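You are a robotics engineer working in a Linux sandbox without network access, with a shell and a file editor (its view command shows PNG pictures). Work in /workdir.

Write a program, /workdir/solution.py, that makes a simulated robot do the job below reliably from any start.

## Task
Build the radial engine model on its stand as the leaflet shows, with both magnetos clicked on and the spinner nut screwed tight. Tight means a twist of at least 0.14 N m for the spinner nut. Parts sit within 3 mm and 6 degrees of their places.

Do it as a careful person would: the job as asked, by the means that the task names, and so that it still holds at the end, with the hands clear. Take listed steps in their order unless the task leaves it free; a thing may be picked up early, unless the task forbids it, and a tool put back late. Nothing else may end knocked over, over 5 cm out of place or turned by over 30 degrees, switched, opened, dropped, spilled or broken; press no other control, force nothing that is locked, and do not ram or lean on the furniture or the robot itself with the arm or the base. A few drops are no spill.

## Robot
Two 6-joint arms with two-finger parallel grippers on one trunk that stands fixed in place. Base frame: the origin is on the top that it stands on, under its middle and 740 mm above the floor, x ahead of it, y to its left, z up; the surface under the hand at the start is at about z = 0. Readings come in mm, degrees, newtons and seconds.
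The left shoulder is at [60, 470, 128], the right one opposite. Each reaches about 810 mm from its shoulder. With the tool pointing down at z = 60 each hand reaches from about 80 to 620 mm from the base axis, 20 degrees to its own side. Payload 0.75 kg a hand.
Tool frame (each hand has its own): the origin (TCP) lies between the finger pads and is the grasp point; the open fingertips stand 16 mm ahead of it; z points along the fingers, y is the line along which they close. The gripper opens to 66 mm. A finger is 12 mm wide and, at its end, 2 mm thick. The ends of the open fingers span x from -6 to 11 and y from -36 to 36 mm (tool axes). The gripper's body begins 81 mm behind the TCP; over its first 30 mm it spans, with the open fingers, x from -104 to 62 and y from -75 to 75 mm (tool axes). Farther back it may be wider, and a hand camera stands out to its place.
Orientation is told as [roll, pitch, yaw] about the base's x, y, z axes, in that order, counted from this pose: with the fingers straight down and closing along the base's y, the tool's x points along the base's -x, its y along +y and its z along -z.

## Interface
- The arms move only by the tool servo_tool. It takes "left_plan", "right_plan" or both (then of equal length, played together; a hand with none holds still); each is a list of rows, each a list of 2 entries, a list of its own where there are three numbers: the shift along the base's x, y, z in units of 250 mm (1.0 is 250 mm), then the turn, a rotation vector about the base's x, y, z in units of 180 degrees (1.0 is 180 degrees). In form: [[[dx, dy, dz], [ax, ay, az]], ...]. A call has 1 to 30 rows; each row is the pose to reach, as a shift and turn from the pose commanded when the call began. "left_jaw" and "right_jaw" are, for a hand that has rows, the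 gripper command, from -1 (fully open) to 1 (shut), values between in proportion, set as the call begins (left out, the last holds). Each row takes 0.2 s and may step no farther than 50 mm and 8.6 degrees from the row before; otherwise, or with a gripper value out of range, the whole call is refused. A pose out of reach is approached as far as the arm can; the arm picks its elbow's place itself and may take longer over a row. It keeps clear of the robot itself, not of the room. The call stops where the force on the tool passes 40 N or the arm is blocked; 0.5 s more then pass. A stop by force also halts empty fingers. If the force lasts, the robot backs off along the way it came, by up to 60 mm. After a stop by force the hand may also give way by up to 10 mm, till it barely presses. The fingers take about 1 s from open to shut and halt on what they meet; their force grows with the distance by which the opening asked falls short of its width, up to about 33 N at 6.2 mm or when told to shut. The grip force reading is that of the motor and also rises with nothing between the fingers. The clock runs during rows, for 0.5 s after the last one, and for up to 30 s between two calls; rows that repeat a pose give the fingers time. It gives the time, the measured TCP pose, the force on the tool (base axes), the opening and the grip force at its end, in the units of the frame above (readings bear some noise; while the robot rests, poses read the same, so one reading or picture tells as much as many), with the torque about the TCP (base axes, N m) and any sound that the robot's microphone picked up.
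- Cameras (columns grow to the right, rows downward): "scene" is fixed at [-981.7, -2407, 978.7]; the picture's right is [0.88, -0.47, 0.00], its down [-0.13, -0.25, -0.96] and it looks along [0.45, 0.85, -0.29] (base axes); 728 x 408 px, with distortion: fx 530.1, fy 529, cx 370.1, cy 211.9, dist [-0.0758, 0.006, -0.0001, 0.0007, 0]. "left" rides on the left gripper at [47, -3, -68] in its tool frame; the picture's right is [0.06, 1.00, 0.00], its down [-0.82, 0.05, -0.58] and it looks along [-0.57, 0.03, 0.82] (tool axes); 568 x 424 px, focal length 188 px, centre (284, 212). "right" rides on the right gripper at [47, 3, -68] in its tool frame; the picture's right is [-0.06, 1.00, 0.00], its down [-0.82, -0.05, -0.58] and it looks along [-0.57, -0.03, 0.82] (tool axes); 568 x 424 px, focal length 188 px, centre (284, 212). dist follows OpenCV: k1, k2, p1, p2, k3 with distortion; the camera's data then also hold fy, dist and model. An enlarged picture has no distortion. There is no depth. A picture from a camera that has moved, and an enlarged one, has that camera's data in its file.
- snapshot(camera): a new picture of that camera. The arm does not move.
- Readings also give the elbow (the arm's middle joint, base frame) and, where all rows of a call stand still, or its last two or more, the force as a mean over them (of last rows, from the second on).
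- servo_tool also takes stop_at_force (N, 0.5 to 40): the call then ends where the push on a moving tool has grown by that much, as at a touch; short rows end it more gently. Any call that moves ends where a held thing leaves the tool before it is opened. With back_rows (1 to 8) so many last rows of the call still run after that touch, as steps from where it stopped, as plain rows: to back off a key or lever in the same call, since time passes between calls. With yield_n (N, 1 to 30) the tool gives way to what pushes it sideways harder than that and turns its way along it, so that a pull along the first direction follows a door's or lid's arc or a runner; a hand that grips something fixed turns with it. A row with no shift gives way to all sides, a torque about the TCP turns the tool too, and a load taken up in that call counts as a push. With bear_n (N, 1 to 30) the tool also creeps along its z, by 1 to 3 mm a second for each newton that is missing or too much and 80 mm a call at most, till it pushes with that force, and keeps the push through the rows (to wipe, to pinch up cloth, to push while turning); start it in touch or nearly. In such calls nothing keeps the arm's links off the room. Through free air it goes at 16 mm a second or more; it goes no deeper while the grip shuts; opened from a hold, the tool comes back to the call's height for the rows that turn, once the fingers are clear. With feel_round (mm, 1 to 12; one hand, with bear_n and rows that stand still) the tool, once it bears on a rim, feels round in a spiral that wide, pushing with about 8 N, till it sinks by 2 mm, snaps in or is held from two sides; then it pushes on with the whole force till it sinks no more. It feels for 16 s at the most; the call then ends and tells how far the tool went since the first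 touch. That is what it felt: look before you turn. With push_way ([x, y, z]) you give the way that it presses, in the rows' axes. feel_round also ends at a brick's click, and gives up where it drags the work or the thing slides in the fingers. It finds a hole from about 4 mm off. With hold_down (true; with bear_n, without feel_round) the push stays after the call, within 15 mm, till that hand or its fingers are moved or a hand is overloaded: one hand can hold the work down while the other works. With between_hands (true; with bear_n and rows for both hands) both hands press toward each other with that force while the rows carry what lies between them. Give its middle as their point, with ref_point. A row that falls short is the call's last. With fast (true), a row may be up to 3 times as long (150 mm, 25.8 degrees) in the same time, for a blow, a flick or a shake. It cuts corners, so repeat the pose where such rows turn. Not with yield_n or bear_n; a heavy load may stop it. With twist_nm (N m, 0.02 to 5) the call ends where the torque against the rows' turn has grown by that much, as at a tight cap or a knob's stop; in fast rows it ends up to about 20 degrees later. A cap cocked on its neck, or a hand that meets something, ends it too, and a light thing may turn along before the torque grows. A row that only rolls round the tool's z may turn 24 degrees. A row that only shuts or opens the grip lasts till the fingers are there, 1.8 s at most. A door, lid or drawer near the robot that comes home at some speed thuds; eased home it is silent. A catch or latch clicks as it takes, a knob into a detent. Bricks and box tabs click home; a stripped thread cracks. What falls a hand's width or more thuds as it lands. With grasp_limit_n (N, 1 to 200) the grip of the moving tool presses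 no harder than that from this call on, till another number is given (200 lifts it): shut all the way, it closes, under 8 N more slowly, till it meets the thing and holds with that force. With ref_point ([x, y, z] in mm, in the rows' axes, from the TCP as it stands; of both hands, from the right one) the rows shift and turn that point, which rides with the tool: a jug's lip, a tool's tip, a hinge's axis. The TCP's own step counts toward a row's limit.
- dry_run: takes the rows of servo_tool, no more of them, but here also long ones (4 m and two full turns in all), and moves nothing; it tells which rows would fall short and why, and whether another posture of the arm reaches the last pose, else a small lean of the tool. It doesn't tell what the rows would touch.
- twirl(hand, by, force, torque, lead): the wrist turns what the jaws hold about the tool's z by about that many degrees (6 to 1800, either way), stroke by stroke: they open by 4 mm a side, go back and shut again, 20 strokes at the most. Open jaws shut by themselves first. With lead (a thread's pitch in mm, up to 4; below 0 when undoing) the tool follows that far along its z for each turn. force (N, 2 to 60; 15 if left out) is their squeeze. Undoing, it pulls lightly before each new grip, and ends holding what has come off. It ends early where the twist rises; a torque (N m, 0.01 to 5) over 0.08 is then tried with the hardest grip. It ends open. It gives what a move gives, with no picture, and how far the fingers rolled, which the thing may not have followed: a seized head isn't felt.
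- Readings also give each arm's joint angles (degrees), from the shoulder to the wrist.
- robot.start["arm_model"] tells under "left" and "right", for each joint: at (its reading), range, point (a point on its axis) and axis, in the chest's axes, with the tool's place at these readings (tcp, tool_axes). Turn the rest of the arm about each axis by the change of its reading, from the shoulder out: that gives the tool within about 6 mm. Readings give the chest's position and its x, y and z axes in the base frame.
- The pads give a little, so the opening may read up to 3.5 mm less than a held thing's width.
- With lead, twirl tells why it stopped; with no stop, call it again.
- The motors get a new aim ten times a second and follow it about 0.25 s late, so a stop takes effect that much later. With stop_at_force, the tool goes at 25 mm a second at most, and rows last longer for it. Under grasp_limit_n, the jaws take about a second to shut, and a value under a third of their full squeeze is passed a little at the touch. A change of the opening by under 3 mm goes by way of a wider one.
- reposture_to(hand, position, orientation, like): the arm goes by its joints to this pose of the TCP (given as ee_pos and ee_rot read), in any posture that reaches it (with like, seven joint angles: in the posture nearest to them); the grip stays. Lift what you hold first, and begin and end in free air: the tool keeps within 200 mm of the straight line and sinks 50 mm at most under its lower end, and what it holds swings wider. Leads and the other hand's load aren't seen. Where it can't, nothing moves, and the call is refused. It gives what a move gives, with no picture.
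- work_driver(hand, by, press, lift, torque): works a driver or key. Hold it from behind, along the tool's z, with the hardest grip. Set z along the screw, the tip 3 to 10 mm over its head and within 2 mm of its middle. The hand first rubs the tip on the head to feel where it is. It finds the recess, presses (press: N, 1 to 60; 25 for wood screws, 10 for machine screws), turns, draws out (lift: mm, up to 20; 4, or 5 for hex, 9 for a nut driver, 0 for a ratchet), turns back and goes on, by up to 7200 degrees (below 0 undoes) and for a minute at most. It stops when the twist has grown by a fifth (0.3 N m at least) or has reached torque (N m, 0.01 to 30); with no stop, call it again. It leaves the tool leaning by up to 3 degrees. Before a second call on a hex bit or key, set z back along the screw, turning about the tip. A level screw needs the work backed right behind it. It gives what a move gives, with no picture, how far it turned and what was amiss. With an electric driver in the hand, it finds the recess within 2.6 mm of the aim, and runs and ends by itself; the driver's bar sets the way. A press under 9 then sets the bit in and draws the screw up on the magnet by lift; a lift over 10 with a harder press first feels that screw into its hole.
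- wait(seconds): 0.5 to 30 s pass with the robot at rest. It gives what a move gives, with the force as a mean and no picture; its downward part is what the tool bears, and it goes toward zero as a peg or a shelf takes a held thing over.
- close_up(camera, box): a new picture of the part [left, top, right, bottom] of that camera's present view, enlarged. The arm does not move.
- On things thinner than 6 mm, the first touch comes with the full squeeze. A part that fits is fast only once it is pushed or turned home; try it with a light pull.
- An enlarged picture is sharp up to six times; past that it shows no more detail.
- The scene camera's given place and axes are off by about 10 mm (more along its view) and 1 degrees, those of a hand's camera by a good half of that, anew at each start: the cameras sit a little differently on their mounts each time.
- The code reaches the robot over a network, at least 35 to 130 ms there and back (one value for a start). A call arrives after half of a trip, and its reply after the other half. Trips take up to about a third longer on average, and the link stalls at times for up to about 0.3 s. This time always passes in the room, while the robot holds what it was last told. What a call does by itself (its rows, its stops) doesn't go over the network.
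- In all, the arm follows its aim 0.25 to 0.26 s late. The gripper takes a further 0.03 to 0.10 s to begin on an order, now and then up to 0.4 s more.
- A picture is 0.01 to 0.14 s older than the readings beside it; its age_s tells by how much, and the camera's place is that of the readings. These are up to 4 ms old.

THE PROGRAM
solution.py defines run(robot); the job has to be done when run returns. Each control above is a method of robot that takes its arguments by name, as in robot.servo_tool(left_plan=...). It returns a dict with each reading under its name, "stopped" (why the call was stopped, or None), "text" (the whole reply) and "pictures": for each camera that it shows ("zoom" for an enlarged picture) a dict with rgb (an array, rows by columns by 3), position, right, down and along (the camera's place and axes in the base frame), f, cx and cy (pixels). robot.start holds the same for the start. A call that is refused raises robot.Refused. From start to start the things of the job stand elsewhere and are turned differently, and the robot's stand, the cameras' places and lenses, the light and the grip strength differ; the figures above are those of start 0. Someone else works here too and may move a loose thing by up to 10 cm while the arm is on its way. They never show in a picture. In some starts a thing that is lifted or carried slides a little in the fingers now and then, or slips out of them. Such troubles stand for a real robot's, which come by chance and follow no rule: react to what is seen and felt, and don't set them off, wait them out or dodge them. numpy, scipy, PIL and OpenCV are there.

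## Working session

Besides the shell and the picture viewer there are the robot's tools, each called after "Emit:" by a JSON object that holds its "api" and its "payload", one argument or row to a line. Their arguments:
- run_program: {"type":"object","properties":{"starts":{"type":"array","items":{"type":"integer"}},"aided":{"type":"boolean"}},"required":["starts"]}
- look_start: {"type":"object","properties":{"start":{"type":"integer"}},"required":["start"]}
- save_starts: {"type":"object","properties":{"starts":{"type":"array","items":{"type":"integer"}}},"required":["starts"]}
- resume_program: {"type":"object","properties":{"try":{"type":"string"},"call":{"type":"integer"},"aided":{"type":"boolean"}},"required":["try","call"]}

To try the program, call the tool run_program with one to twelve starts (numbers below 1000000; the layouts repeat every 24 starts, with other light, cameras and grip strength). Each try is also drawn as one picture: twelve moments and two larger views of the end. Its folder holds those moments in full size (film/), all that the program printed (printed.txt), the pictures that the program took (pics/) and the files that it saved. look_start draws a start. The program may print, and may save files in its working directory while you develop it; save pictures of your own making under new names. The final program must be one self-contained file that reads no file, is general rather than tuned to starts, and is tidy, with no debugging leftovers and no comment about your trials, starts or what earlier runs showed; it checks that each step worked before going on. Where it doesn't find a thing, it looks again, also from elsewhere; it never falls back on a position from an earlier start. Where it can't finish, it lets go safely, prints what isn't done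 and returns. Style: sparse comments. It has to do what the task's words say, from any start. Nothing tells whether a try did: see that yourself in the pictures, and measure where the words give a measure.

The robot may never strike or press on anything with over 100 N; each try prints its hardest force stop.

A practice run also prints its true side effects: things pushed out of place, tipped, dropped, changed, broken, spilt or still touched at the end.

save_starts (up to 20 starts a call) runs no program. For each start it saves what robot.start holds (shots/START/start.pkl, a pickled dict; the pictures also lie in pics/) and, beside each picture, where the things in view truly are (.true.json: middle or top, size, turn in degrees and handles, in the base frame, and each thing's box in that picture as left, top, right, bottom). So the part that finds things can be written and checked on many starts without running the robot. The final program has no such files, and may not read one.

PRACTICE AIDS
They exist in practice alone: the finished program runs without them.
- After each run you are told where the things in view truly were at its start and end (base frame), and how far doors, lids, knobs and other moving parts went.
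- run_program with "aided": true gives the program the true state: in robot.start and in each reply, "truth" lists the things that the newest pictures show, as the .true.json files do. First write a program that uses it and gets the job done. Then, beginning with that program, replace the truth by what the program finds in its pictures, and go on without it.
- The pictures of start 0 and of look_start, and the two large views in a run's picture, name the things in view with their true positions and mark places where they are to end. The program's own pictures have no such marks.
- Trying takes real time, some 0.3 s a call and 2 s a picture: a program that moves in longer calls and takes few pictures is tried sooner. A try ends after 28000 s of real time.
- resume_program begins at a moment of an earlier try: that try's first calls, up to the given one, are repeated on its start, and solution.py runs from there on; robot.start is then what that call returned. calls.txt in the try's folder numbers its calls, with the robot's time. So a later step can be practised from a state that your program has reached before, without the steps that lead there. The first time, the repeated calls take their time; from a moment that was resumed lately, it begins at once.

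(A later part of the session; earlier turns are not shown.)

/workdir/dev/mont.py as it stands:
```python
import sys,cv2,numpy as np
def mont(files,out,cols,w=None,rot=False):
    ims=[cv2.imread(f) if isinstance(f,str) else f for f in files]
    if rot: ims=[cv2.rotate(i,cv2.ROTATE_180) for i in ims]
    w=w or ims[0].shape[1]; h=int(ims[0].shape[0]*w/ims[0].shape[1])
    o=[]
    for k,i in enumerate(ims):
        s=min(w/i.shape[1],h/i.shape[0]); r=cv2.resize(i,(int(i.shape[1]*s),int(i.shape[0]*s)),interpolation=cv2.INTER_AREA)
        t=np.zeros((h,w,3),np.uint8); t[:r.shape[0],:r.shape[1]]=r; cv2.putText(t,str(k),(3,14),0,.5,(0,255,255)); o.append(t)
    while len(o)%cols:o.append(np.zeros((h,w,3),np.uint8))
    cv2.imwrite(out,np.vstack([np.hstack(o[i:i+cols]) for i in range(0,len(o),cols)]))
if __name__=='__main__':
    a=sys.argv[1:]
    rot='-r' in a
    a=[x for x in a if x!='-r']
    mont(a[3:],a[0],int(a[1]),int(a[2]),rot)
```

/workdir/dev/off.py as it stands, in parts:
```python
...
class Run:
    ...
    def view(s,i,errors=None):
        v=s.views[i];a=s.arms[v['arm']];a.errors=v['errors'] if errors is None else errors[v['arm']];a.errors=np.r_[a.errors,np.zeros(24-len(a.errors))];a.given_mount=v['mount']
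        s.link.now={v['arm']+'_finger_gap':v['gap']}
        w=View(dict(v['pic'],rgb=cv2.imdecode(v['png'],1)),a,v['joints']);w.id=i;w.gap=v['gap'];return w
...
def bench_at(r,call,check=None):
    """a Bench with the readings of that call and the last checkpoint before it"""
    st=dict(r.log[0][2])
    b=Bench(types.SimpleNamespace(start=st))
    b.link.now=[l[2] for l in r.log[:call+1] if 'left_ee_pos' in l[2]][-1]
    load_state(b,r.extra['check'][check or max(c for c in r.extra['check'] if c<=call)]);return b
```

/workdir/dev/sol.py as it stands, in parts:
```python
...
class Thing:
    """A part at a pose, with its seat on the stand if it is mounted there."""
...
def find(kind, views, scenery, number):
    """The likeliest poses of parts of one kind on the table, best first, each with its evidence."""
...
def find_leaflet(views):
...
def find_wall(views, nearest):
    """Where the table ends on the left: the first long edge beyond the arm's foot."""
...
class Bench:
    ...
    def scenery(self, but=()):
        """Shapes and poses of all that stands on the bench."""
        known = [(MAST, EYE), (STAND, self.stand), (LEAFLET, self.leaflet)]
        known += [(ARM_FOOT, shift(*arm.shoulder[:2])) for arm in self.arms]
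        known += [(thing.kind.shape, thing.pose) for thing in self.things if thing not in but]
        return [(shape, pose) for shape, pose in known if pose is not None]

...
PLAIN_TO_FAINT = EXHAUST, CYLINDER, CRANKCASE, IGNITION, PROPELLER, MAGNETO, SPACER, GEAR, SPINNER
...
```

Emit:
{"api": "run_program", "payload": {
  "starts": [25,31,27,29,43,39,32,37,6,33,34,22]
}}

```text
start 25: the simulator could not run this start; take another

start 31: the simulator could not run this start; take another

start 27: the program ran to its end; ended at 1602 s after 693 calls; force stops 0; side effects: none; picture: runs/025_start27/film.png
truly, at the start (base frame, mm): engine stand middle [330.0, 130.0, 69.0], turned -90.0 degrees; exhaust ring middle [430.0, -80.0, 6.0], turned -90.0 degrees; engine cylinder middle [150.0, 101.0, 15.0], turned -3.0 degrees; engine cylinder middle [231.0, 271.0, 15.0], turned 13.0 degrees; engine cylinder middle [134.0, 179.0, 15.0], turned 25.0 degrees; engine cylinder middle [345.0, 358.0, 15.0], turned 130.0 degrees; engine cylinder middle [296.0, 566.0, 15.0], turned 157.0 degrees; engine cylinder middle [440.0, 305.0, 15.0], turned 131.0 degrees; engine cylinder middle [129.0, 354.0, 15.0], turned -175.0 degrees; engine cylinder middle [580.0, 480.0, 15.0], turned -109.0 degrees; engine cylinder middle [331.0, 475.0, 15.0], turned -37.0 degrees; front crankcase middle [201.0, -34.0, 15.0], turned -174.0 degrees; ignition ring middle [253.0, -163.0, 10.0], turned -87.0 degrees; gear housing middle [230.0, 461.0, 11.0], turned 165.0 degrees; brass spacer middle [363.0, -252.0, 6.0], turned 134.0 degrees; wooden propeller middle [499.0, 129.0, 7.0], turned -88.0 degrees
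truly, at the end (base frame, mm): engine stand middle [355.0, 186.0, 69.0], turned -89.0 degrees; exhaust ring middle [355.0, 186.0, 28.0], turned -55.0 degrees; engine cylinder middle [300.0, 204.0, 49.0], turned 162.0 degrees; engine cylinder middle [367.0, 128.0, 49.0], turned -79.0 degrees; engine cylinder middle [365.0, 244.0, 49.0], turned 81.0 degrees; engine cylinder middle [328.0, 134.0, 49.0], turned -117.0 degrees; engine cylinder middle [400.0, 224.0, 49.0], turned 41.0 degrees; engine cylinder middle [414.0, 186.0, 49.0], turned 1.0 degrees; engine cylinder middle [401.0, 149.0, 49.0], turned -39.0 degrees; engine cylinder middle [301.0, 164.0, 49.0], turned -157.0 degrees; engine cylinder middle [325.0, 236.0, 49.0], turned 122.0 degrees; front crankcase middle [356.0, 186.0, 67.0], turned -89.0 degrees; ignition ring middle [356.0, 185.0, 70.0], turned -88.0 degrees; gear housing middle [356.0, 186.0, 93.0], turned 155.0 degrees; brass spacer middle [356.0, 186.0, 110.0], turned -147.0 degrees; wooden propeller middle [356.0, 186.0, 123.0], turned -88.0 degrees

start 29: the program ran to its end; ended at 1676 s after 686 calls; force stops 0; side effects: none; picture: runs/025_start29/film.png
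truly, at the start (base frame, mm): engine stand middle [314.0, 117.0, 69.0], turned 92.0 degrees; exhaust ring middle [421.0, -115.0, 6.0], turned -97.0 degrees; engine cylinder middle [272.0, -38.0, 15.0], turned -74.0 degrees; engine cylinder middle [158.0, 185.0, 15.0], turned 124.0 degrees; engine cylinder middle [401.0, 502.0, 15.0], turned -9.0 degrees; engine cylinder middle [358.0, 376.0, 15.0], turned 21.0 degrees; engine cylinder middle [455.0, 293.0, 15.0], turned -143.0 degrees; engine cylinder middle [204.0, 421.0, 15.0], turned -112.0 degrees; engine cylinder middle [113.0, 322.0, 15.0], turned -179.0 degrees; engine cylinder middle [352.0, 246.0, 15.0], turned 177.0 degrees; engine cylinder middle [259.0, 291.0, 15.0], turned -3.0 degrees; front crankcase middle [188.0, -93.0, 15.0], turned -96.0 degrees; ignition ring middle [159.0, -242.0, 10.0], turned 2.0 degrees; gear housing middle [366.0, 303.0, 11.0], turned 127.0 degrees; brass spacer middle [371.0, -298.0, 6.0], turned 177.0 degrees; wooden propeller middle [496.0, 109.0, 7.0], turned 94.0 degrees
truly, at the end (base frame, mm): engine stand middle [312.0, 118.0, 69.0], turned 92.0 degrees; exhaust ring middle [313.0, 119.0, 28.0], turned -95.0 degrees; engine cylinder middle [344.0, 68.0, 49.0], turned -58.0 degrees; engine cylinder middle [369.0, 100.0, 49.0], turned -18.0 degrees; engine cylinder middle [266.0, 154.0, 49.0], turned 142.0 degrees; engine cylinder middle [300.0, 176.0, 49.0], turned 102.0 degrees; engine cylinder middle [304.0, 60.0, 49.0], turned -98.0 degrees; engine cylinder middle [269.0, 78.0, 49.0], turned -137.0 degrees; engine cylinder middle [367.0, 140.0, 49.0], turned 22.0 degrees; engine cylinder middle [254.0, 116.0, 49.0], turned -178.0 degrees; engine cylinder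 middle [340.0, 170.0, 49.0], turned 62.0 degrees; front crankcase middle [312.0, 118.0, 67.0], turned -88.0 degrees; ignition ring middle [313.0, 117.0, 70.0], turned 92.0 degrees; gear housing middle [313.0, 118.0, 93.0], turned 100.0 degrees; brass spacer middle [312.0, 119.0, 110.0], turned -142.0 degrees; wooden propeller middle [313.0, 118.0, 123.0], turned 92.0 degrees

start 43: the program ran to its end; ended at 1696 s after 691 calls; force stops 0; side effects: none; picture: runs/025_start43/film.png
truly, at the start (base frame, mm): engine stand middle [162.0, 102.0, 69.0], turned 177.0 degrees; exhaust ring middle [430.0, -130.0, 6.0], turned -90.0 degrees; engine cylinder middle [177.0, 294.0, 15.0], turned 78.0 degrees; engine cylinder middle [275.0, 261.0, 15.0], turned -32.0 degrees; engine cylinder middle [196.0, 430.0, 15.0], turned -115.0 degrees; engine cylinder middle [373.0, 69.0, 15.0], turned 33.0 degrees; engine cylinder middle [405.0, 376.0, 15.0], turned 46.0 degrees; engine cylinder middle [308.0, 352.0, 15.0], turned -154.0 degrees; engine cylinder middle [568.0, 353.0, 15.0], turned -108.0 degrees; engine cylinder middle [407.0, 301.0, 15.0], turned -2.0 degrees; engine cylinder middle [323.0, 468.0, 15.0], turned -103.0 degrees; front crankcase middle [228.0, -63.0, 15.0], turned -107.0 degrees; ignition ring middle [270.0, -208.0, 10.0], turned -89.0 degrees; gear housing middle [454.0, 490.0, 11.0], turned 27.0 degrees; brass spacer middle [503.0, -289.0, 6.0], turned 102.0 degrees; wooden propeller middle [490.0, 119.0, 7.0], turned -90.0 degrees
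truly, at the end (base frame, mm): engine stand middle [162.0, 103.0, 69.0], turned 176.0 degrees; exhaust ring middle [162.0, 103.0, 28.0], turned -48.0 degrees; engine cylinder middle [121.0, 61.0, 49.0], turned -134.0 degrees; engine cylinder middle [158.0, 44.0, 49.0], turned -94.0 degrees; engine cylinder middle [145.0, 160.0, 49.0], turned 106.0 degrees; engine cylinder middle [103.0, 97.0, 49.0], turned -174.0 degrees; engine cylinder middle [215.0, 128.0, 49.0], turned 25.0 degrees; engine cylinder middle [196.0, 55.0, 49.0], turned -54.0 degrees; engine cylinder middle [186.0, 157.0, 49.0], turned 65.0 degrees; engine cylinder middle [113.0, 136.0, 49.0], turned 146.0 degrees; engine cylinder middle [218.0, 88.0, 49.0], turned -15.0 degrees; front crankcase middle [162.0, 103.0, 67.0], turned 176.0 degrees; ignition ring middle [162.0, 104.0, 70.0], turned -2.0 degrees; gear housing middle [162.0, 103.0, 93.0], turned -21.0 degrees; brass spacer middle [162.0, 103.0, 110.0], turned 168.0 degrees; wooden propeller middle [162.0, 103.0, 123.0], turned 176.0 degrees

start 39: the program ran to its end; ended at 1804 s after 733 calls; force stops 0; side effects: none; picture: runs/025_start39/film.png
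truly, at the start (base frame, mm): engine stand middle [343.0, 41.0, 69.0], turned -90.0 degrees; exhaust ring middle [435.0, -177.0, 6.0], turned -89.0 degrees; engine cylinder middle [318.0, 224.0, 15.0], turned -20.0 degrees; engine cylinder middle [375.0, 306.0, 15.0], turned 167.0 degrees; engine cylinder middle [461.0, 446.0, 15.0], turned 2.0 degrees; engine cylinder middle [366.0, 168.0, 15.0], turned -6.0 degrees; engine cylinder middle [196.0, 205.0, 15.0], turned -126.0 degrees; engine cylinder middle [188.0, 132.0, 15.0], turned 174.0 degrees; engine cylinder middle [616.0, 289.0, 15.0], turned 13.0 degrees; engine cylinder middle [467.0, 214.0, 15.0], turned 10.0 degrees; engine cylinder middle [225.0, 349.0, 15.0], turned 22.0 degrees; front crankcase middle [138.0, -50.0, 15.0], turned 15.0 degrees; ignition ring middle [215.0, -200.0, 10.0], turned -88.0 degrees; gear housing middle [277.0, 473.0, 11.0], turned 9.0 degrees; brass spacer middle [552.0, -228.0, 6.0], turned 179.0 degrees; wooden propeller middle [478.0, 45.0, 7.0], turned -88.0 degrees
truly, at the end (base frame, mm): engine stand middle [343.0, 42.0, 69.0], turned -90.0 degrees; exhaust ring middle [344.0, 42.0, 28.0], turned -78.0 degrees; engine cylinder middle [354.0, 100.0, 49.0], turned 79.0 degrees; engine cylinder middle [402.0, 42.0, 49.0], turned 0.0 degrees; engine cylinder middle [288.0, 63.0, 49.0], turned 160.0 degrees; engine cylinder middle [288.0, 22.0, 49.0], turned -160.0 degrees; engine cylinder middle [388.0, 5.0, 49.0], turned -39.0 degrees; engine cylinder middle [353.0, -16.0, 49.0], turned -80.0 degrees; engine cylinder middle [314.0, 93.0, 49.0], turned 119.0 degrees; engine cylinder middle [389.0, 80.0, 49.0], turned 39.0 degrees; engine cylinder middle [314.0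, -9.0, 49.0], turned -120.0 degrees; front crankcase middle [343.0, 42.0, 67.0], turned 89.0 degrees; ignition ring middle [344.0, 42.0, 70.0], turned 90.0 degrees; gear housing middle [344.0, 42.0, 93.0], turned -53.0 degrees; brass spacer middle [344.0, 42.0, 110.0], turned -166.0 degrees; wooden propeller middle [343.0, 42.0, 123.0], turned -91.0 degrees

start 32: the simulator could not run this start; take another

start 37: the program ran to its end; ended at 1592 s after 702 calls; force stops 0; side effects: none; picture: runs/025_start37/film.png
truly, at the start (base frame, mm): engine stand middle [336.0, 92.0, 69.0], turned -88.0 degrees; exhaust ring middle [414.0, -165.0, 6.0], turned -86.0 degrees; engine cylinder middle [182.0, 126.0, 15.0], turned -94.0 degrees; engine cylinder middle [65.0, 185.0, 15.0], turned -46.0 degrees; engine cylinder middle [213.0, 327.0, 15.0], turned -40.0 degrees; engine cylinder middle [149.0, 34.0, 15.0], turned 64.0 degrees; engine cylinder middle [459.0, 389.0, 15.0], turned -90.0 degrees; engine cylinder middle [522.0, 360.0, 15.0], turned -124.0 degrees; engine cylinder middle [469.0, 225.0, 15.0], turned 1.0 degrees; engine cylinder middle [442.0, 520.0, 15.0], turned -165.0 degrees; engine cylinder middle [318.0, 251.0, 15.0], turned -164.0 degrees; front crankcase middle [265.0, -85.0, 15.0], turned -90.0 degrees; ignition ring middle [114.0, -237.0, 10.0], turned -42.0 degrees; gear housing middle [285.0, 436.0, 11.0], turned 163.0 degrees; brass spacer middle [632.0, -186.0, 6.0], turned 85.0 degrees; wooden propeller middle [471.0, 66.0, 7.0], turned -84.0 degrees
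truly, at the end (base frame, mm): engine stand middle [335.0, 94.0, 69.0], turned -88.0 degrees; exhaust ring middle [334.0, 94.0, 28.0], turned -46.0 degrees; engine cylinder middle [279.0, 112.0, 49.0], turned 163.0 degrees; engine cylinder middle [343.0, 152.0, 49.0], turned 82.0 degrees; engine cylinder middle [379.0, 134.0, 49.0], turned 42.0 degrees; engine cylinder middle [382.0, 58.0, 49.0], turned -38.0 degrees; engine cylinder middle [281.0, 71.0, 49.0], turned -157.0 degrees; engine cylinder middle [308.0, 42.0, 49.0], turned -118.0 degrees; engine cylinder middle [304.0, 144.0, 49.0], turned 122.0 degrees; engine cylinder middle [394.0, 96.0, 49.0], turned 2.0 degrees; engine cylinder middle [348.0, 36.0, 49.0], turned -77.0 degrees; front crankcase middle [335.0, 94.0, 67.0], turned -88.0 degrees; ignition ring middle [336.0, 94.0, 70.0], turned 92.0 degrees; gear housing middle [336.0, 94.0, 93.0], turned 124.0 degrees; wooden propeller middle [336.0, 94.0, 123.0], turned -87.0 degrees; magneto middle [336.0, 65.0, 79.0], turned 106.0 degrees

start 6: the simulator could not run this start; take another

start 33: the simulator could not run this start; take another

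start 34: the program did not end by itself; ended at 96 s after 84 calls; force stops 0; side effects: none; picture: runs/025_start34/film.png
truly, at the start (base frame, mm): engine stand middle [333.0, 63.0, 69.0], turned -89.0 degrees; exhaust ring middle [392.0, -155.0, 6.0], turned -92.0 degrees; engine cylinder middle [274.0, 208.0, 15.0], turned -16.0 degrees; engine cylinder middle [269.0, 285.0, 15.0], turned 13.0 degrees; engine cylinder middle [69.0, 258.0, 15.0], turned 19.0 degrees; engine cylinder middle [171.0, 267.0, 15.0], turned 65.0 degrees; engine cylinder middle [371.0, 328.0, 15.0], turned 33.0 degrees; engine cylinder middle [247.0, 365.0, 15.0], turned -99.0 degrees; engine cylinder middle [375.0, 453.0, 15.0], turned -24.0 degrees; engine cylinder middle [448.0, 268.0, 15.0], turned -101.0 degrees; engine cylinder middle [561.0, 351.0, 15.0], turned 61.0 degrees; front crankcase middle [126.0, 24.0, 15.0], turned -34.0 degrees; ignition ring middle [170.0, -214.0, 10.0], turned 96.0 degrees; gear housing middle [293.0, 462.0, 11.0], turned -48.0 degrees; brass spacer middle [542.0, -183.0, 6.0], turned 1.0 degrees; wooden propeller middle [489.0, 71.0, 7.0], turned -80.0 degrees
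truly, at the end (base frame, mm): engine stand middle [333.0, 63.0, 69.0], turned -89.0 degrees; exhaust ring middle [392.0, -155.0, 6.0], turned -92.0 degrees; engine cylinder middle [274.0, 208.0, 15.0], turned -16.0 degrees; engine cylinder middle [269.0, 285.0, 15.0], turned 13.0 degrees; engine cylinder middle [69.0, 258.0, 15.0], turned 19.0 degrees; engine cylinder middle [171.0, 267.0, 15.0], turned 65.0 degrees; engine cylinder middle [371.0, 328.0, 15.0], turned 33.0 degrees; engine cylinder middle [247.0, 365.0, 15.0], turned -99.0 degrees; engine cylinder middle [375.0, 453.0, 15.0], turned -24.0 degrees; engine cylinder middle [448.0, 268.0, 15.0], turned -101.0 degrees; engine cylinder middle [561.0, 351.0, 15.0], turned 61.0 degrees; front crankcase middle [126.0, 24.0, 15.0], turned -34.0 degrees; ignition ring middle [170.0, -214.0, 10.0], turned 96.0 degrees; gear housing middle [293.0, 462.0, 11.0], turned -48.0 degrees; brass spacer middle [542.0, -183.0, 6.0], turned 1.0 degrees; wooden propeller middle [489.0, 71.0, 7.0], turned -80.0 degrees

start 22: the simulator could not run this start; take another
```

```bash
cd /workdir/runs; ls -d 025*; for s in 34 25; do ls -la 025_start$s 2>/dev/null | head; cat 025_start$s/printed.txt | tail -5; tail -3 025_start$s/notes.txt | cut -c1-200; done; free -m; cat /sys/fs/cgroup/memory.max /sys/fs/cgroup/memory.peak /sys/fs/cgroup/memory.events 2>/dev/null; df -h /workdir | tail -1; du -sh /workdir/runs; dmesg 2>/dev/null | tail -5
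```

```text
025_start22
025_start25
025_start27
025_start29
025_start31
025_start32
025_start33
025_start34
025_start37
025_start39
025_start43
025_start6
total 1444
drwxr-xr-x  4 agent agent    4096 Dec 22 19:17 .
drwxr-xr-x 51 agent agent    4096 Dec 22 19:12 ..
-rw-r--r--  1 agent agent    1634 Jan  1  1970 calls.txt
drwxr-xr-x  2 agent agent    4096 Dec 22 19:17 film
-rw-r--r--  1 agent agent 1356621 Jan  1  1970 film.png
-rw-r--r--  1 agent agent     361 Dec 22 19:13 notes.txt
drwxr-xr-x  2 agent agent    4096 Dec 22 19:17 pics
-rw-r--r--  1 agent agent       0 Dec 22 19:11 printed.txt
-rw-r--r--  1 agent agent   90537 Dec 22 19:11 solution.py
[c84 v23 t96] leaflet [529.63  81.17   1.3    0.06   0.25   0.05] 0.87
[c84 v23 t96] wall 0.80 [641. 643.]
[c84 v23 t96] exhaust ring [(0.83, array([ 385., -154.]))]
total 112
drwxr-xr-x  4 agent agent  4096 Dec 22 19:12 .
drwxr-xr-x 51 agent agent  4096 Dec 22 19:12 ..
drwxr-xr-x  2 agent agent  4096 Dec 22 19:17 .link
-rw-r--r--  1 agent agent   308 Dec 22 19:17 notes.txt
drwxr-xr-x  2 agent agent  4096 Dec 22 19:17 pics
-rw-r--r--  1 agent agent     0 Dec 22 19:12 printed.txt
-rw-r--r--  1 agent agent 90537 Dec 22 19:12 solution.py
[c33 v13 t64] stand [ 322.02   80.35    0.     -0.     -0.   -176.89]
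[c84 v23 t96] leaflet [537.72   4.62   1.27   0.21  -0.13  -0.09] 0.85
[c84 v23 t96] wall 0.80 [641. 643.]
               total        used        free      shared  buff/cache   available
Mem:            3984         346        3617          13         248        3638
Swap:              0           0           0
/dev/vda        252G  3.8G   78G   5% /
2.4G	/workdir/runs
```

```bash
cd /workdir/runs; for s in 27 29 43 39 37; do echo "== $s"; grep -E 'TROUBLE|  >|REFUSED|real s|TIGHT|relay|seated spin' 025_start$s/notes.txt | grep -v 'dry_run None every' | cut -c1-190; done
```

```text
== 27
[c9 v2 t11] TROUBLE the stand is not where it was seen
[c305 v91 t683] PICK cylinder 8.73 left 7.23 [122.32 353.2 ] relay
[c431 v122 t979]   > servo_tool None heard: snap
[c435 v122 t986] PICK magneto 0.39 right 0.00 [ 305.   -279.12] relay
[c468 v130 t1063]   > servo_tool None heard: snap
[c511 v139 t1155] PICK brass spacer 0.36 right 0.00 [ 356.89 -253.16] relay
[c602 v162 t1364]   seated spinner nut 0.76 [ 0.82  0.2   1.58 -0.13  0.38 -0.  ]
[c688 v162 t1592] TIGHT [0.05 0.12 0.09 0.07 0.08 0.06] [0.03 0.03 0.04 0.   0.01 0.04 0.2  0.21 0.06 0.24] 1905
[c692 v163 t1597]   seated spinner nut 0.62 [-0.23 -0.25  1.04 -0.07  0.07 -0.  ]
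[c693 v163 t1602] real s 2366.75 cpu 169.72
== 29
[c304 v83 t718] PICK cylinder 8.21 left 7.23 [110.31 323.14] relay
[c346 v93 t812] PICK cylinder 10.91 left 10.00 [201.23 419.98] relay
[c467 v121 t1112]   > servo_tool None heard: snap
[c491 v126 t1173]   > servo_tool None heard: snap
[c596 v152 t1428]   seated spinner nut 0.65 [ 0.45  0.44  1.28 -0.09  0.23  0.  ]
[c681 v152 t1665] TIGHT [0.05 0.07 0.07 0.06 0.05 0.02] [0.04 0.05 0.09 0.07 0.02 0.02 0.06 0.1  0.21 0.3 ] 1875
[c685 v153 t1671]   seated spinner nut 0.56 [ 0.04  0.34  0.99  0.3  -0.06  0.  ]
[c686 v153 t1676] real s 2387.13 cpu 157.79
== 43
[c327 v89 t810] PICK cylinder 12.30 left 11.23 [190.7  429.43] relay
[c468 v129 t1124]   > servo_tool None heard: snap
[c495 v134 t1200]   > servo_tool None heard: snap
[c602 v160 t1460]   seated spinner nut 0.72 [ 0.1   0.25  1.46 -0.07  0.34  0.  ]
[c686 v160 t1685] TIGHT [0.02 0.07 0.08 0.09 0.05 0.09] [0.03 0.02 0.02 0.   0.02 0.01 0.13 0.23 0.21 0.28] 1890
[c690 v161 t1690]   seated spinner nut 0.54 [ 0.22 -0.09  0.7   0.18 -0.14 -0.  ]
[c691 v161 t1696] real s 2411.69 cpu 166.63
== 39
[c309 v86 t780] PICK cylinder 12.13 left 11.23 [607.49 291.81] relay
[c402 v109 t1008] TROUBLE the ignition ring does not sit right
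[c427 v116 t1066] TROUBLE the ignition ring does not sit right
[c476 v130 t1181]   > servo_tool None heard: snap
[c499 v135 t1237]   > servo_tool None heard: snap
[c639 v174 t1565]   seated spinner nut 0.73 [-0.16  0.55  0.88 -0.09  0.25  0.  ]
[c728 v174 t1794] TIGHT [0.08 0.07 0.09 0.07 0.06 0.08] [0.02 0.02 0.03 0.   0.04 0.01 0.03 0.08 0.24 0.32] 1890
[c732 v175 t1799]   seated spinner nut 0.64 [-0.17 -0.39  0.28  0.12 -0.03 -0.  ]
[c733 v175 t1804] real s 2541.77 cpu 159.26
== 37
[c403 v113 t882]   > servo_tool None heard: snap
[c426 v118 t944]   > servo_tool None heard: snap
[c542 v150 t1213] REFUSED servo_tool row 1 steps farther than a row can; nothing moved
[c542 v150 t1213] TROUBLE servo_tool was refused: row 1 steps farther than a row can; nothing moved
[c549 v153 t1222] REFUSED servo_tool row 1 steps farther than a row can; nothing moved
[c549 v153 t1222] TROUBLE servo_tool was refused: row 1 steps farther than a row can; nothing moved
[c568 v159 t1262] REFUSED servo_tool row 1 steps farther than a row can; nothing moved
[c568 v159 t1262] TROUBLE servo_tool was refused: row 1 steps farther than a row can; nothing moved
[c575 v162 t1272] REFUSED servo_tool row 1 steps farther than a row can; nothing moved
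[c575 v162 t1272] TROUBLE servo_tool was refused: row 1 steps farther than a row can; nothing moved
[c582 v165 t1280] REFUSED servo_tool row 1 steps farther than a row can; nothing moved
[c582 v165 t1280] TROUBLE servo_tool was refused: row 1 steps farther than a row can; nothing moved
[c589 v168 t1289] REFUSED servo_tool row 1 steps farther than a row can; nothing moved
[c589 v168 t1289] TROUBLE servo_tool was refused: row 1 steps farther than a row can; nothing moved
[c613 v174 t1354]   seated spinner nut 0.70 [-0.11  0.42  1.13 -0.09  0.3   0.01]
[c697 v174 t1581] TIGHT [0.06 0.11 0.08 0.05 0.04 0.09] [ 0.06  0.05  0.05  0.02  0.04  0.07 -0.    0.06  0.22  0.41] 1875
[c701 v175 t1587]   seated spinner nut 0.67 [ 0.3  -0.46  0.86 -0.07 -0.09 -0.  ]
[c702 v175 t1592] real s 2467.17 cpu 167.82
```

```bash
cd /workdir/dev; cat > t7.py <<'E'
from off import *
import resource,time
rss=lambda:resource.getrusage(0).ru_maxrss//1024
print('import',rss())
for name in sys.argv[1:]:
    r=Run(name);c=min(r.extra['check']);b=bench_at(r,c);b.things=[]
    ids=[i for i,v in enumerate(r.views) if v['call']<=c and len(v['png'])>9e5][1:11]
    r.views=[v if i in ids else None for i,v in enumerate(r.views)]
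    print('loaded',rss());t=time.time()
    views=[r.view(i) for i in ids]
    find_leaflet(views);find_wall([v for v in views if v.arm.name=='left'],575)
    for k in PLAIN_TO_FAINT:
        f=find(k,views,b.scenery(),len(k.seats));b.things+=[Thing(k,p) for s,p in f[:len(k.seats)]];print(k.name[:4],np.array([s for s,p in f[:len(k.seats)+1]]),end=' ')
    print('\nrss',rss(),time.time()-t)
E
python3 t7.py 025_start29; cd ../runs; grep -v settle 025_start37/notes.txt | awk '/PICK brass/{f=1} /c560/{f=0} f' | cut -c1-140 | tail -32;  grep -v settle 025_start39/notes.txt | awk '/PICK ign/{f=1} /PICK mag/{f=0} f' | cut -c1-140 | grep -v ' stand '
```

```text
import 99
loaded 174
[c-1 v-1 t0] leaflet [530.69  80.61   1.07  -0.13   0.01   0.41] 0.86
[c-1 v-1 t0] wall 0.78 [641 643]
exha [0.88] cyli [0.55 0.55 0.53 0.53 0.53 0.51 0.5  0.5  0.49 0.09] fron [0.58 0.07] igni [0.53 0.06] prop [0.68] magn [0.73 0.72 0.09] bras [0.76 0.14] gear [0.67 0.16] spin [0.5 0.4] 
rss 546 25.896353006362915
[c516 v141 t1152]   held spinner nut 25.30 0.78 [  0.62  -0.48   5.45   0.41 -18.64  -0.1 ]
[c516 v141 t1152] DELIVER 0.84 [336.91  94.   129.4 ]
[c518 v142 t1158]   stand (0.3659701, 711) 0.67 [ 0.33  0.34 -0.2  -0.1  -0.08  0.07]
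[c521 v143 t1162]   held spinner nut 25.30 0.52 [-0.2   0.13  0.63  0.47 -0.4   0.22]
[c522 v144 t1162]   stand (0.37126264, 696) 0.68 [-0.3   0.14 -0.12 -0.11 -0.08 -0.02]
[c525 v144 t1174]   lower 4.00 [-0.02  0.09  4.84  0.15 -0.04 -0.15] [ 1.  -0.6  2.7] 25.30
[c526 v145 t1174]   held spinner nut 25.30 0.64 [ 0.08 -0.17  0.07  0.74  2.33  0.16]
[c526 v145 t1174]   down spinner nut 4.90 [-0.64 -0.25  4.9  -0.6   2.29 -0.02]
[c528 v145 t1186]   turn -295 3.98 [-0.23 -0.73  4.36 -0.16 -0.14  0.12] [0.09 0.03 0.05] 25.30 0.38
[c529 v145 t1188]   lower 11.98 [-0.02 -0.73 11.17  0.05 -0.24  0.03] [-0.8 -0.3 -4.6] 25.30
[c530 v145 t1190]   lower 20.00 [-0.29 -1.08 18.89  0.16 -0.14 -0.03] [-0.7  1.1 -3.5] 25.30
[c532 v145 t1200]   turn 295 20 [ 0.54 -0.76 18.91  0.16 -0.13 -0.28] [ 0.01  0.07 -0.08] 25.30 -0.64
[c534 v146 t1202]   held spinner nut 25.30 0.62 [-0.15  0.06 -0.22 -0.26 -2.   -0.07]
[c535 v147 t1202]   stand (0.38478678, 747) 0.69 [ 0.14  0.02 -0.39 -0.13 -0.01  0.01]
[c537 v147 t1210]   lower 4.00 [ 0.06 -0.94  4.69 -0.36  0.14  0.21] [ 2.  -1.   7.1] 25.30
[c538 v148 t1210]   held spinner nut 25.30 0.67 [ -0.11   0.55  -5.68  -1.15 -22.77  -0.98]
[c538 v148 t1210]   down spinner nut 10.26 [  7.07  -0.17  10.26   1.05 -22.64   0.27]
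[c540 v149 t1213]   held spinner nut 25.30 0.81 [ 2.42 -0.57  4.86  0.7  22.99  0.2 ]
[c541 v150 t1213]   stand (0.3693918, 463) 0.68 [-0.03 -0.14  0.71 -0.13 -0.02 -0.05]
[c542 v150 t1213] REFUSED servo_tool row 1 steps farther than a row can; nothing moved
[c542 v150 t1213] TROUBLE servo_tool was refused: row 1 steps farther than a row can; nothing moved
[c542 v150 t1213] DELIVER 0.84 [337.28  93.89 129.4 ]
[c544 v151 t1218]   stand (0.37070316, 716) 0.68 [ 0.19  0.18 -0.19 -0.12 -0.06  0.06]
[c547 v152 t1222]   held spinner nut 25.30 0.59 [ -4.6    0.15   0.33  -0.84 -23.83  -0.52]
[c548 v153 t1222]   stand (0.3712654, 717) 0.68 [-0.19 -0.3  -0.58 -0.1  -0.1   0.  ]
[c549 v153 t1222] REFUSED servo_tool row 1 steps farther than a row can; nothing moved
[c549 v153 t1222] TROUBLE servo_tool was refused: row 1 steps farther than a row can; nothing moved
[c549 v153 t1222] DELIVER 5.14 [337.17  93.88 129.4 ]
[c551 v154 t1227]   stand (0.3651694, 450) 0.68 [-0.28  0.07  0.72 -0.09  0.02 -0.16]
[c554 v155 t1231]   held spinner nut 25.30 0.51 [ 0.33  0.06 -0.75 -0.15  1.11 -0.16]
[c555 v156 t1231]   stand (0.36881998, 449) 0.67 [-0.09 -0.25  0.81 -0.14  0.01  0.02]
[c559 v156 t1248]   lower 4.00 [-0.25 -0.64  6.88 -0.23  0.43  0.02] [-1.1  1.3  5.3] 25.00
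[c377 v102 t948] PICK ignition ring 2.35 right 0.31 [ 207.53 -199.68] 
[c380 v103 t957]   lying ignition ring 0.75 [ 0.49 -1.12 -1.24 -0.   -0.09 -0.34]
[c384 v103 t968]   grasp [-0.52 -0.19  0.01  0.05 -0.17  0.07] [-0.1   0.17  0.34 -0.17  0.02  0.06] 12.80 30.9
[c386 v104 t970]   held ignition ring 12.80 0.80 [ 1.36 -1.27 -1.65 -0.1  -1.22 -0.08]
[c386 v104 t970] DELIVER 1.44 [336.8   42.16  59.4 ]
[c392 v106 t985]   held ignition ring 12.80 0.73 [ 0.35 -0.06 -1.06 -0.3  -0.99 -0.37]
[c397 v107 t1002]   lower -3.00 [ 0.04 -0.86  2.01 -0.23 -0.23 -0.24] [-0.7  0.2  7.3] 12.80
[c398 v108 t1002]   held ignition ring 12.80 0.63 [-0.19 -0.03  0.3   0.02  0.44 -0.08]
[c398 v108 t1002]   down ignition ring 2.09 [ 0.14 -0.82  2.09 -0.67 -0.22 -0.16]
[c402 v109 t1008]   seated ignition ring 0.61 [-1.04  0.41  0.44 -0.5  -0.16  5.18]
[c402 v109 t1008] TROUBLE the ignition ring does not sit right
[c402 v109 t1008] PICK ignition ring 0.71 left 0.00 [335.31  42.72] 
[c406 v110 t1022]   lying ignition ring 0.60 [-2.35 -0.58  0.09 -0.06 -0.12  0.25]
[c411 v110 t1038]   grasp [ 0.59  0.81 -0.26 -0.21  0.12  0.01] [ 0.36  0.08  0.38  0.   -0.07  0.12] 12.70 31.0
[c413 v111 t1041]   held ignition ring 12.70 0.71 [-0.22 -0.16 -0.17  0.29  0.55  0.03]
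[c413 v111 t1041] DELIVER 0.34 [335.72  43.76  59.4 ]
[c418 v113 t1048]   held ignition ring 12.70 0.57 [ 0.19 -0.01 -0.2  -0.4   0.16  0.19]
[c422 v114 t1059]   lower -3.00 [-1.36  0.07  0.11 -0.1   0.23 -0.16] [ 1.7 -2.3 10.8] 12.70
[c423 v115 t1059]   held ignition ring 12.70 0.53 [ 0.29 -0.08 -0.47 -0.36  0.1  -0.24]
[c423 v115 t1059]   down ignition ring 0.49 [-1.14  0.39  0.49 -0.   -0.13  0.08]
[c427 v116 t1066]   seated ignition ring 0.59 [ 0.98  1.49 -0.14 -0.3  -0.58 -4.39]
[c427 v116 t1066] TROUBLE the ignition ring does not sit right
[c427 v116 t1066] PICK ignition ring 1.04 left 0.31 [335.17  42.78] 
[c429 v117 t1069]   lying ignition ring 0.63 [ 0.12  0.25  0.58  0.12  0.01 -0.2 ]
[c433 v117 t1080]   grasp [-1.59  0.82 -0.78  0.17 -0.22 -0.27] [-1.27  1.01  0.35 -0.06 -0.13 -0.37] 12.80 31.5
[c435 v118 t1083]   held ignition ring 12.80 0.66 [-0.19 -0.67 -0.02  0.71  0.44 -0.04]
[c435 v118 t1083] DELIVER 0.39 [336.67  41.81  59.4 ]
[c440 v120 t1091]   held ignition ring 12.80 0.62 [-0.24  0.03  0.53 -0.12 -0.19  0.1 ]
[c444 v121 t1104]   lower -3.00 [-0.99 -1.01 -0.37 -0.25  0.3  -0.02] [-0.5 -0.9  7.6] 12.80
[c445 v122 t1104]   held ignition ring 12.80 0.63 [ 0.38  0.03 -0.45  0.23  0.06 -0.2 ]
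[c445 v122 t1104]   down ignition ring -0.05 [-0.9  -0.54 -0.05 -0.19  0.56  0.13]
[c449 v123 t1110]   seated ignition ring 0.62 [-0.16 -0.25  0.41  0.52  0.09 -0.09]
```

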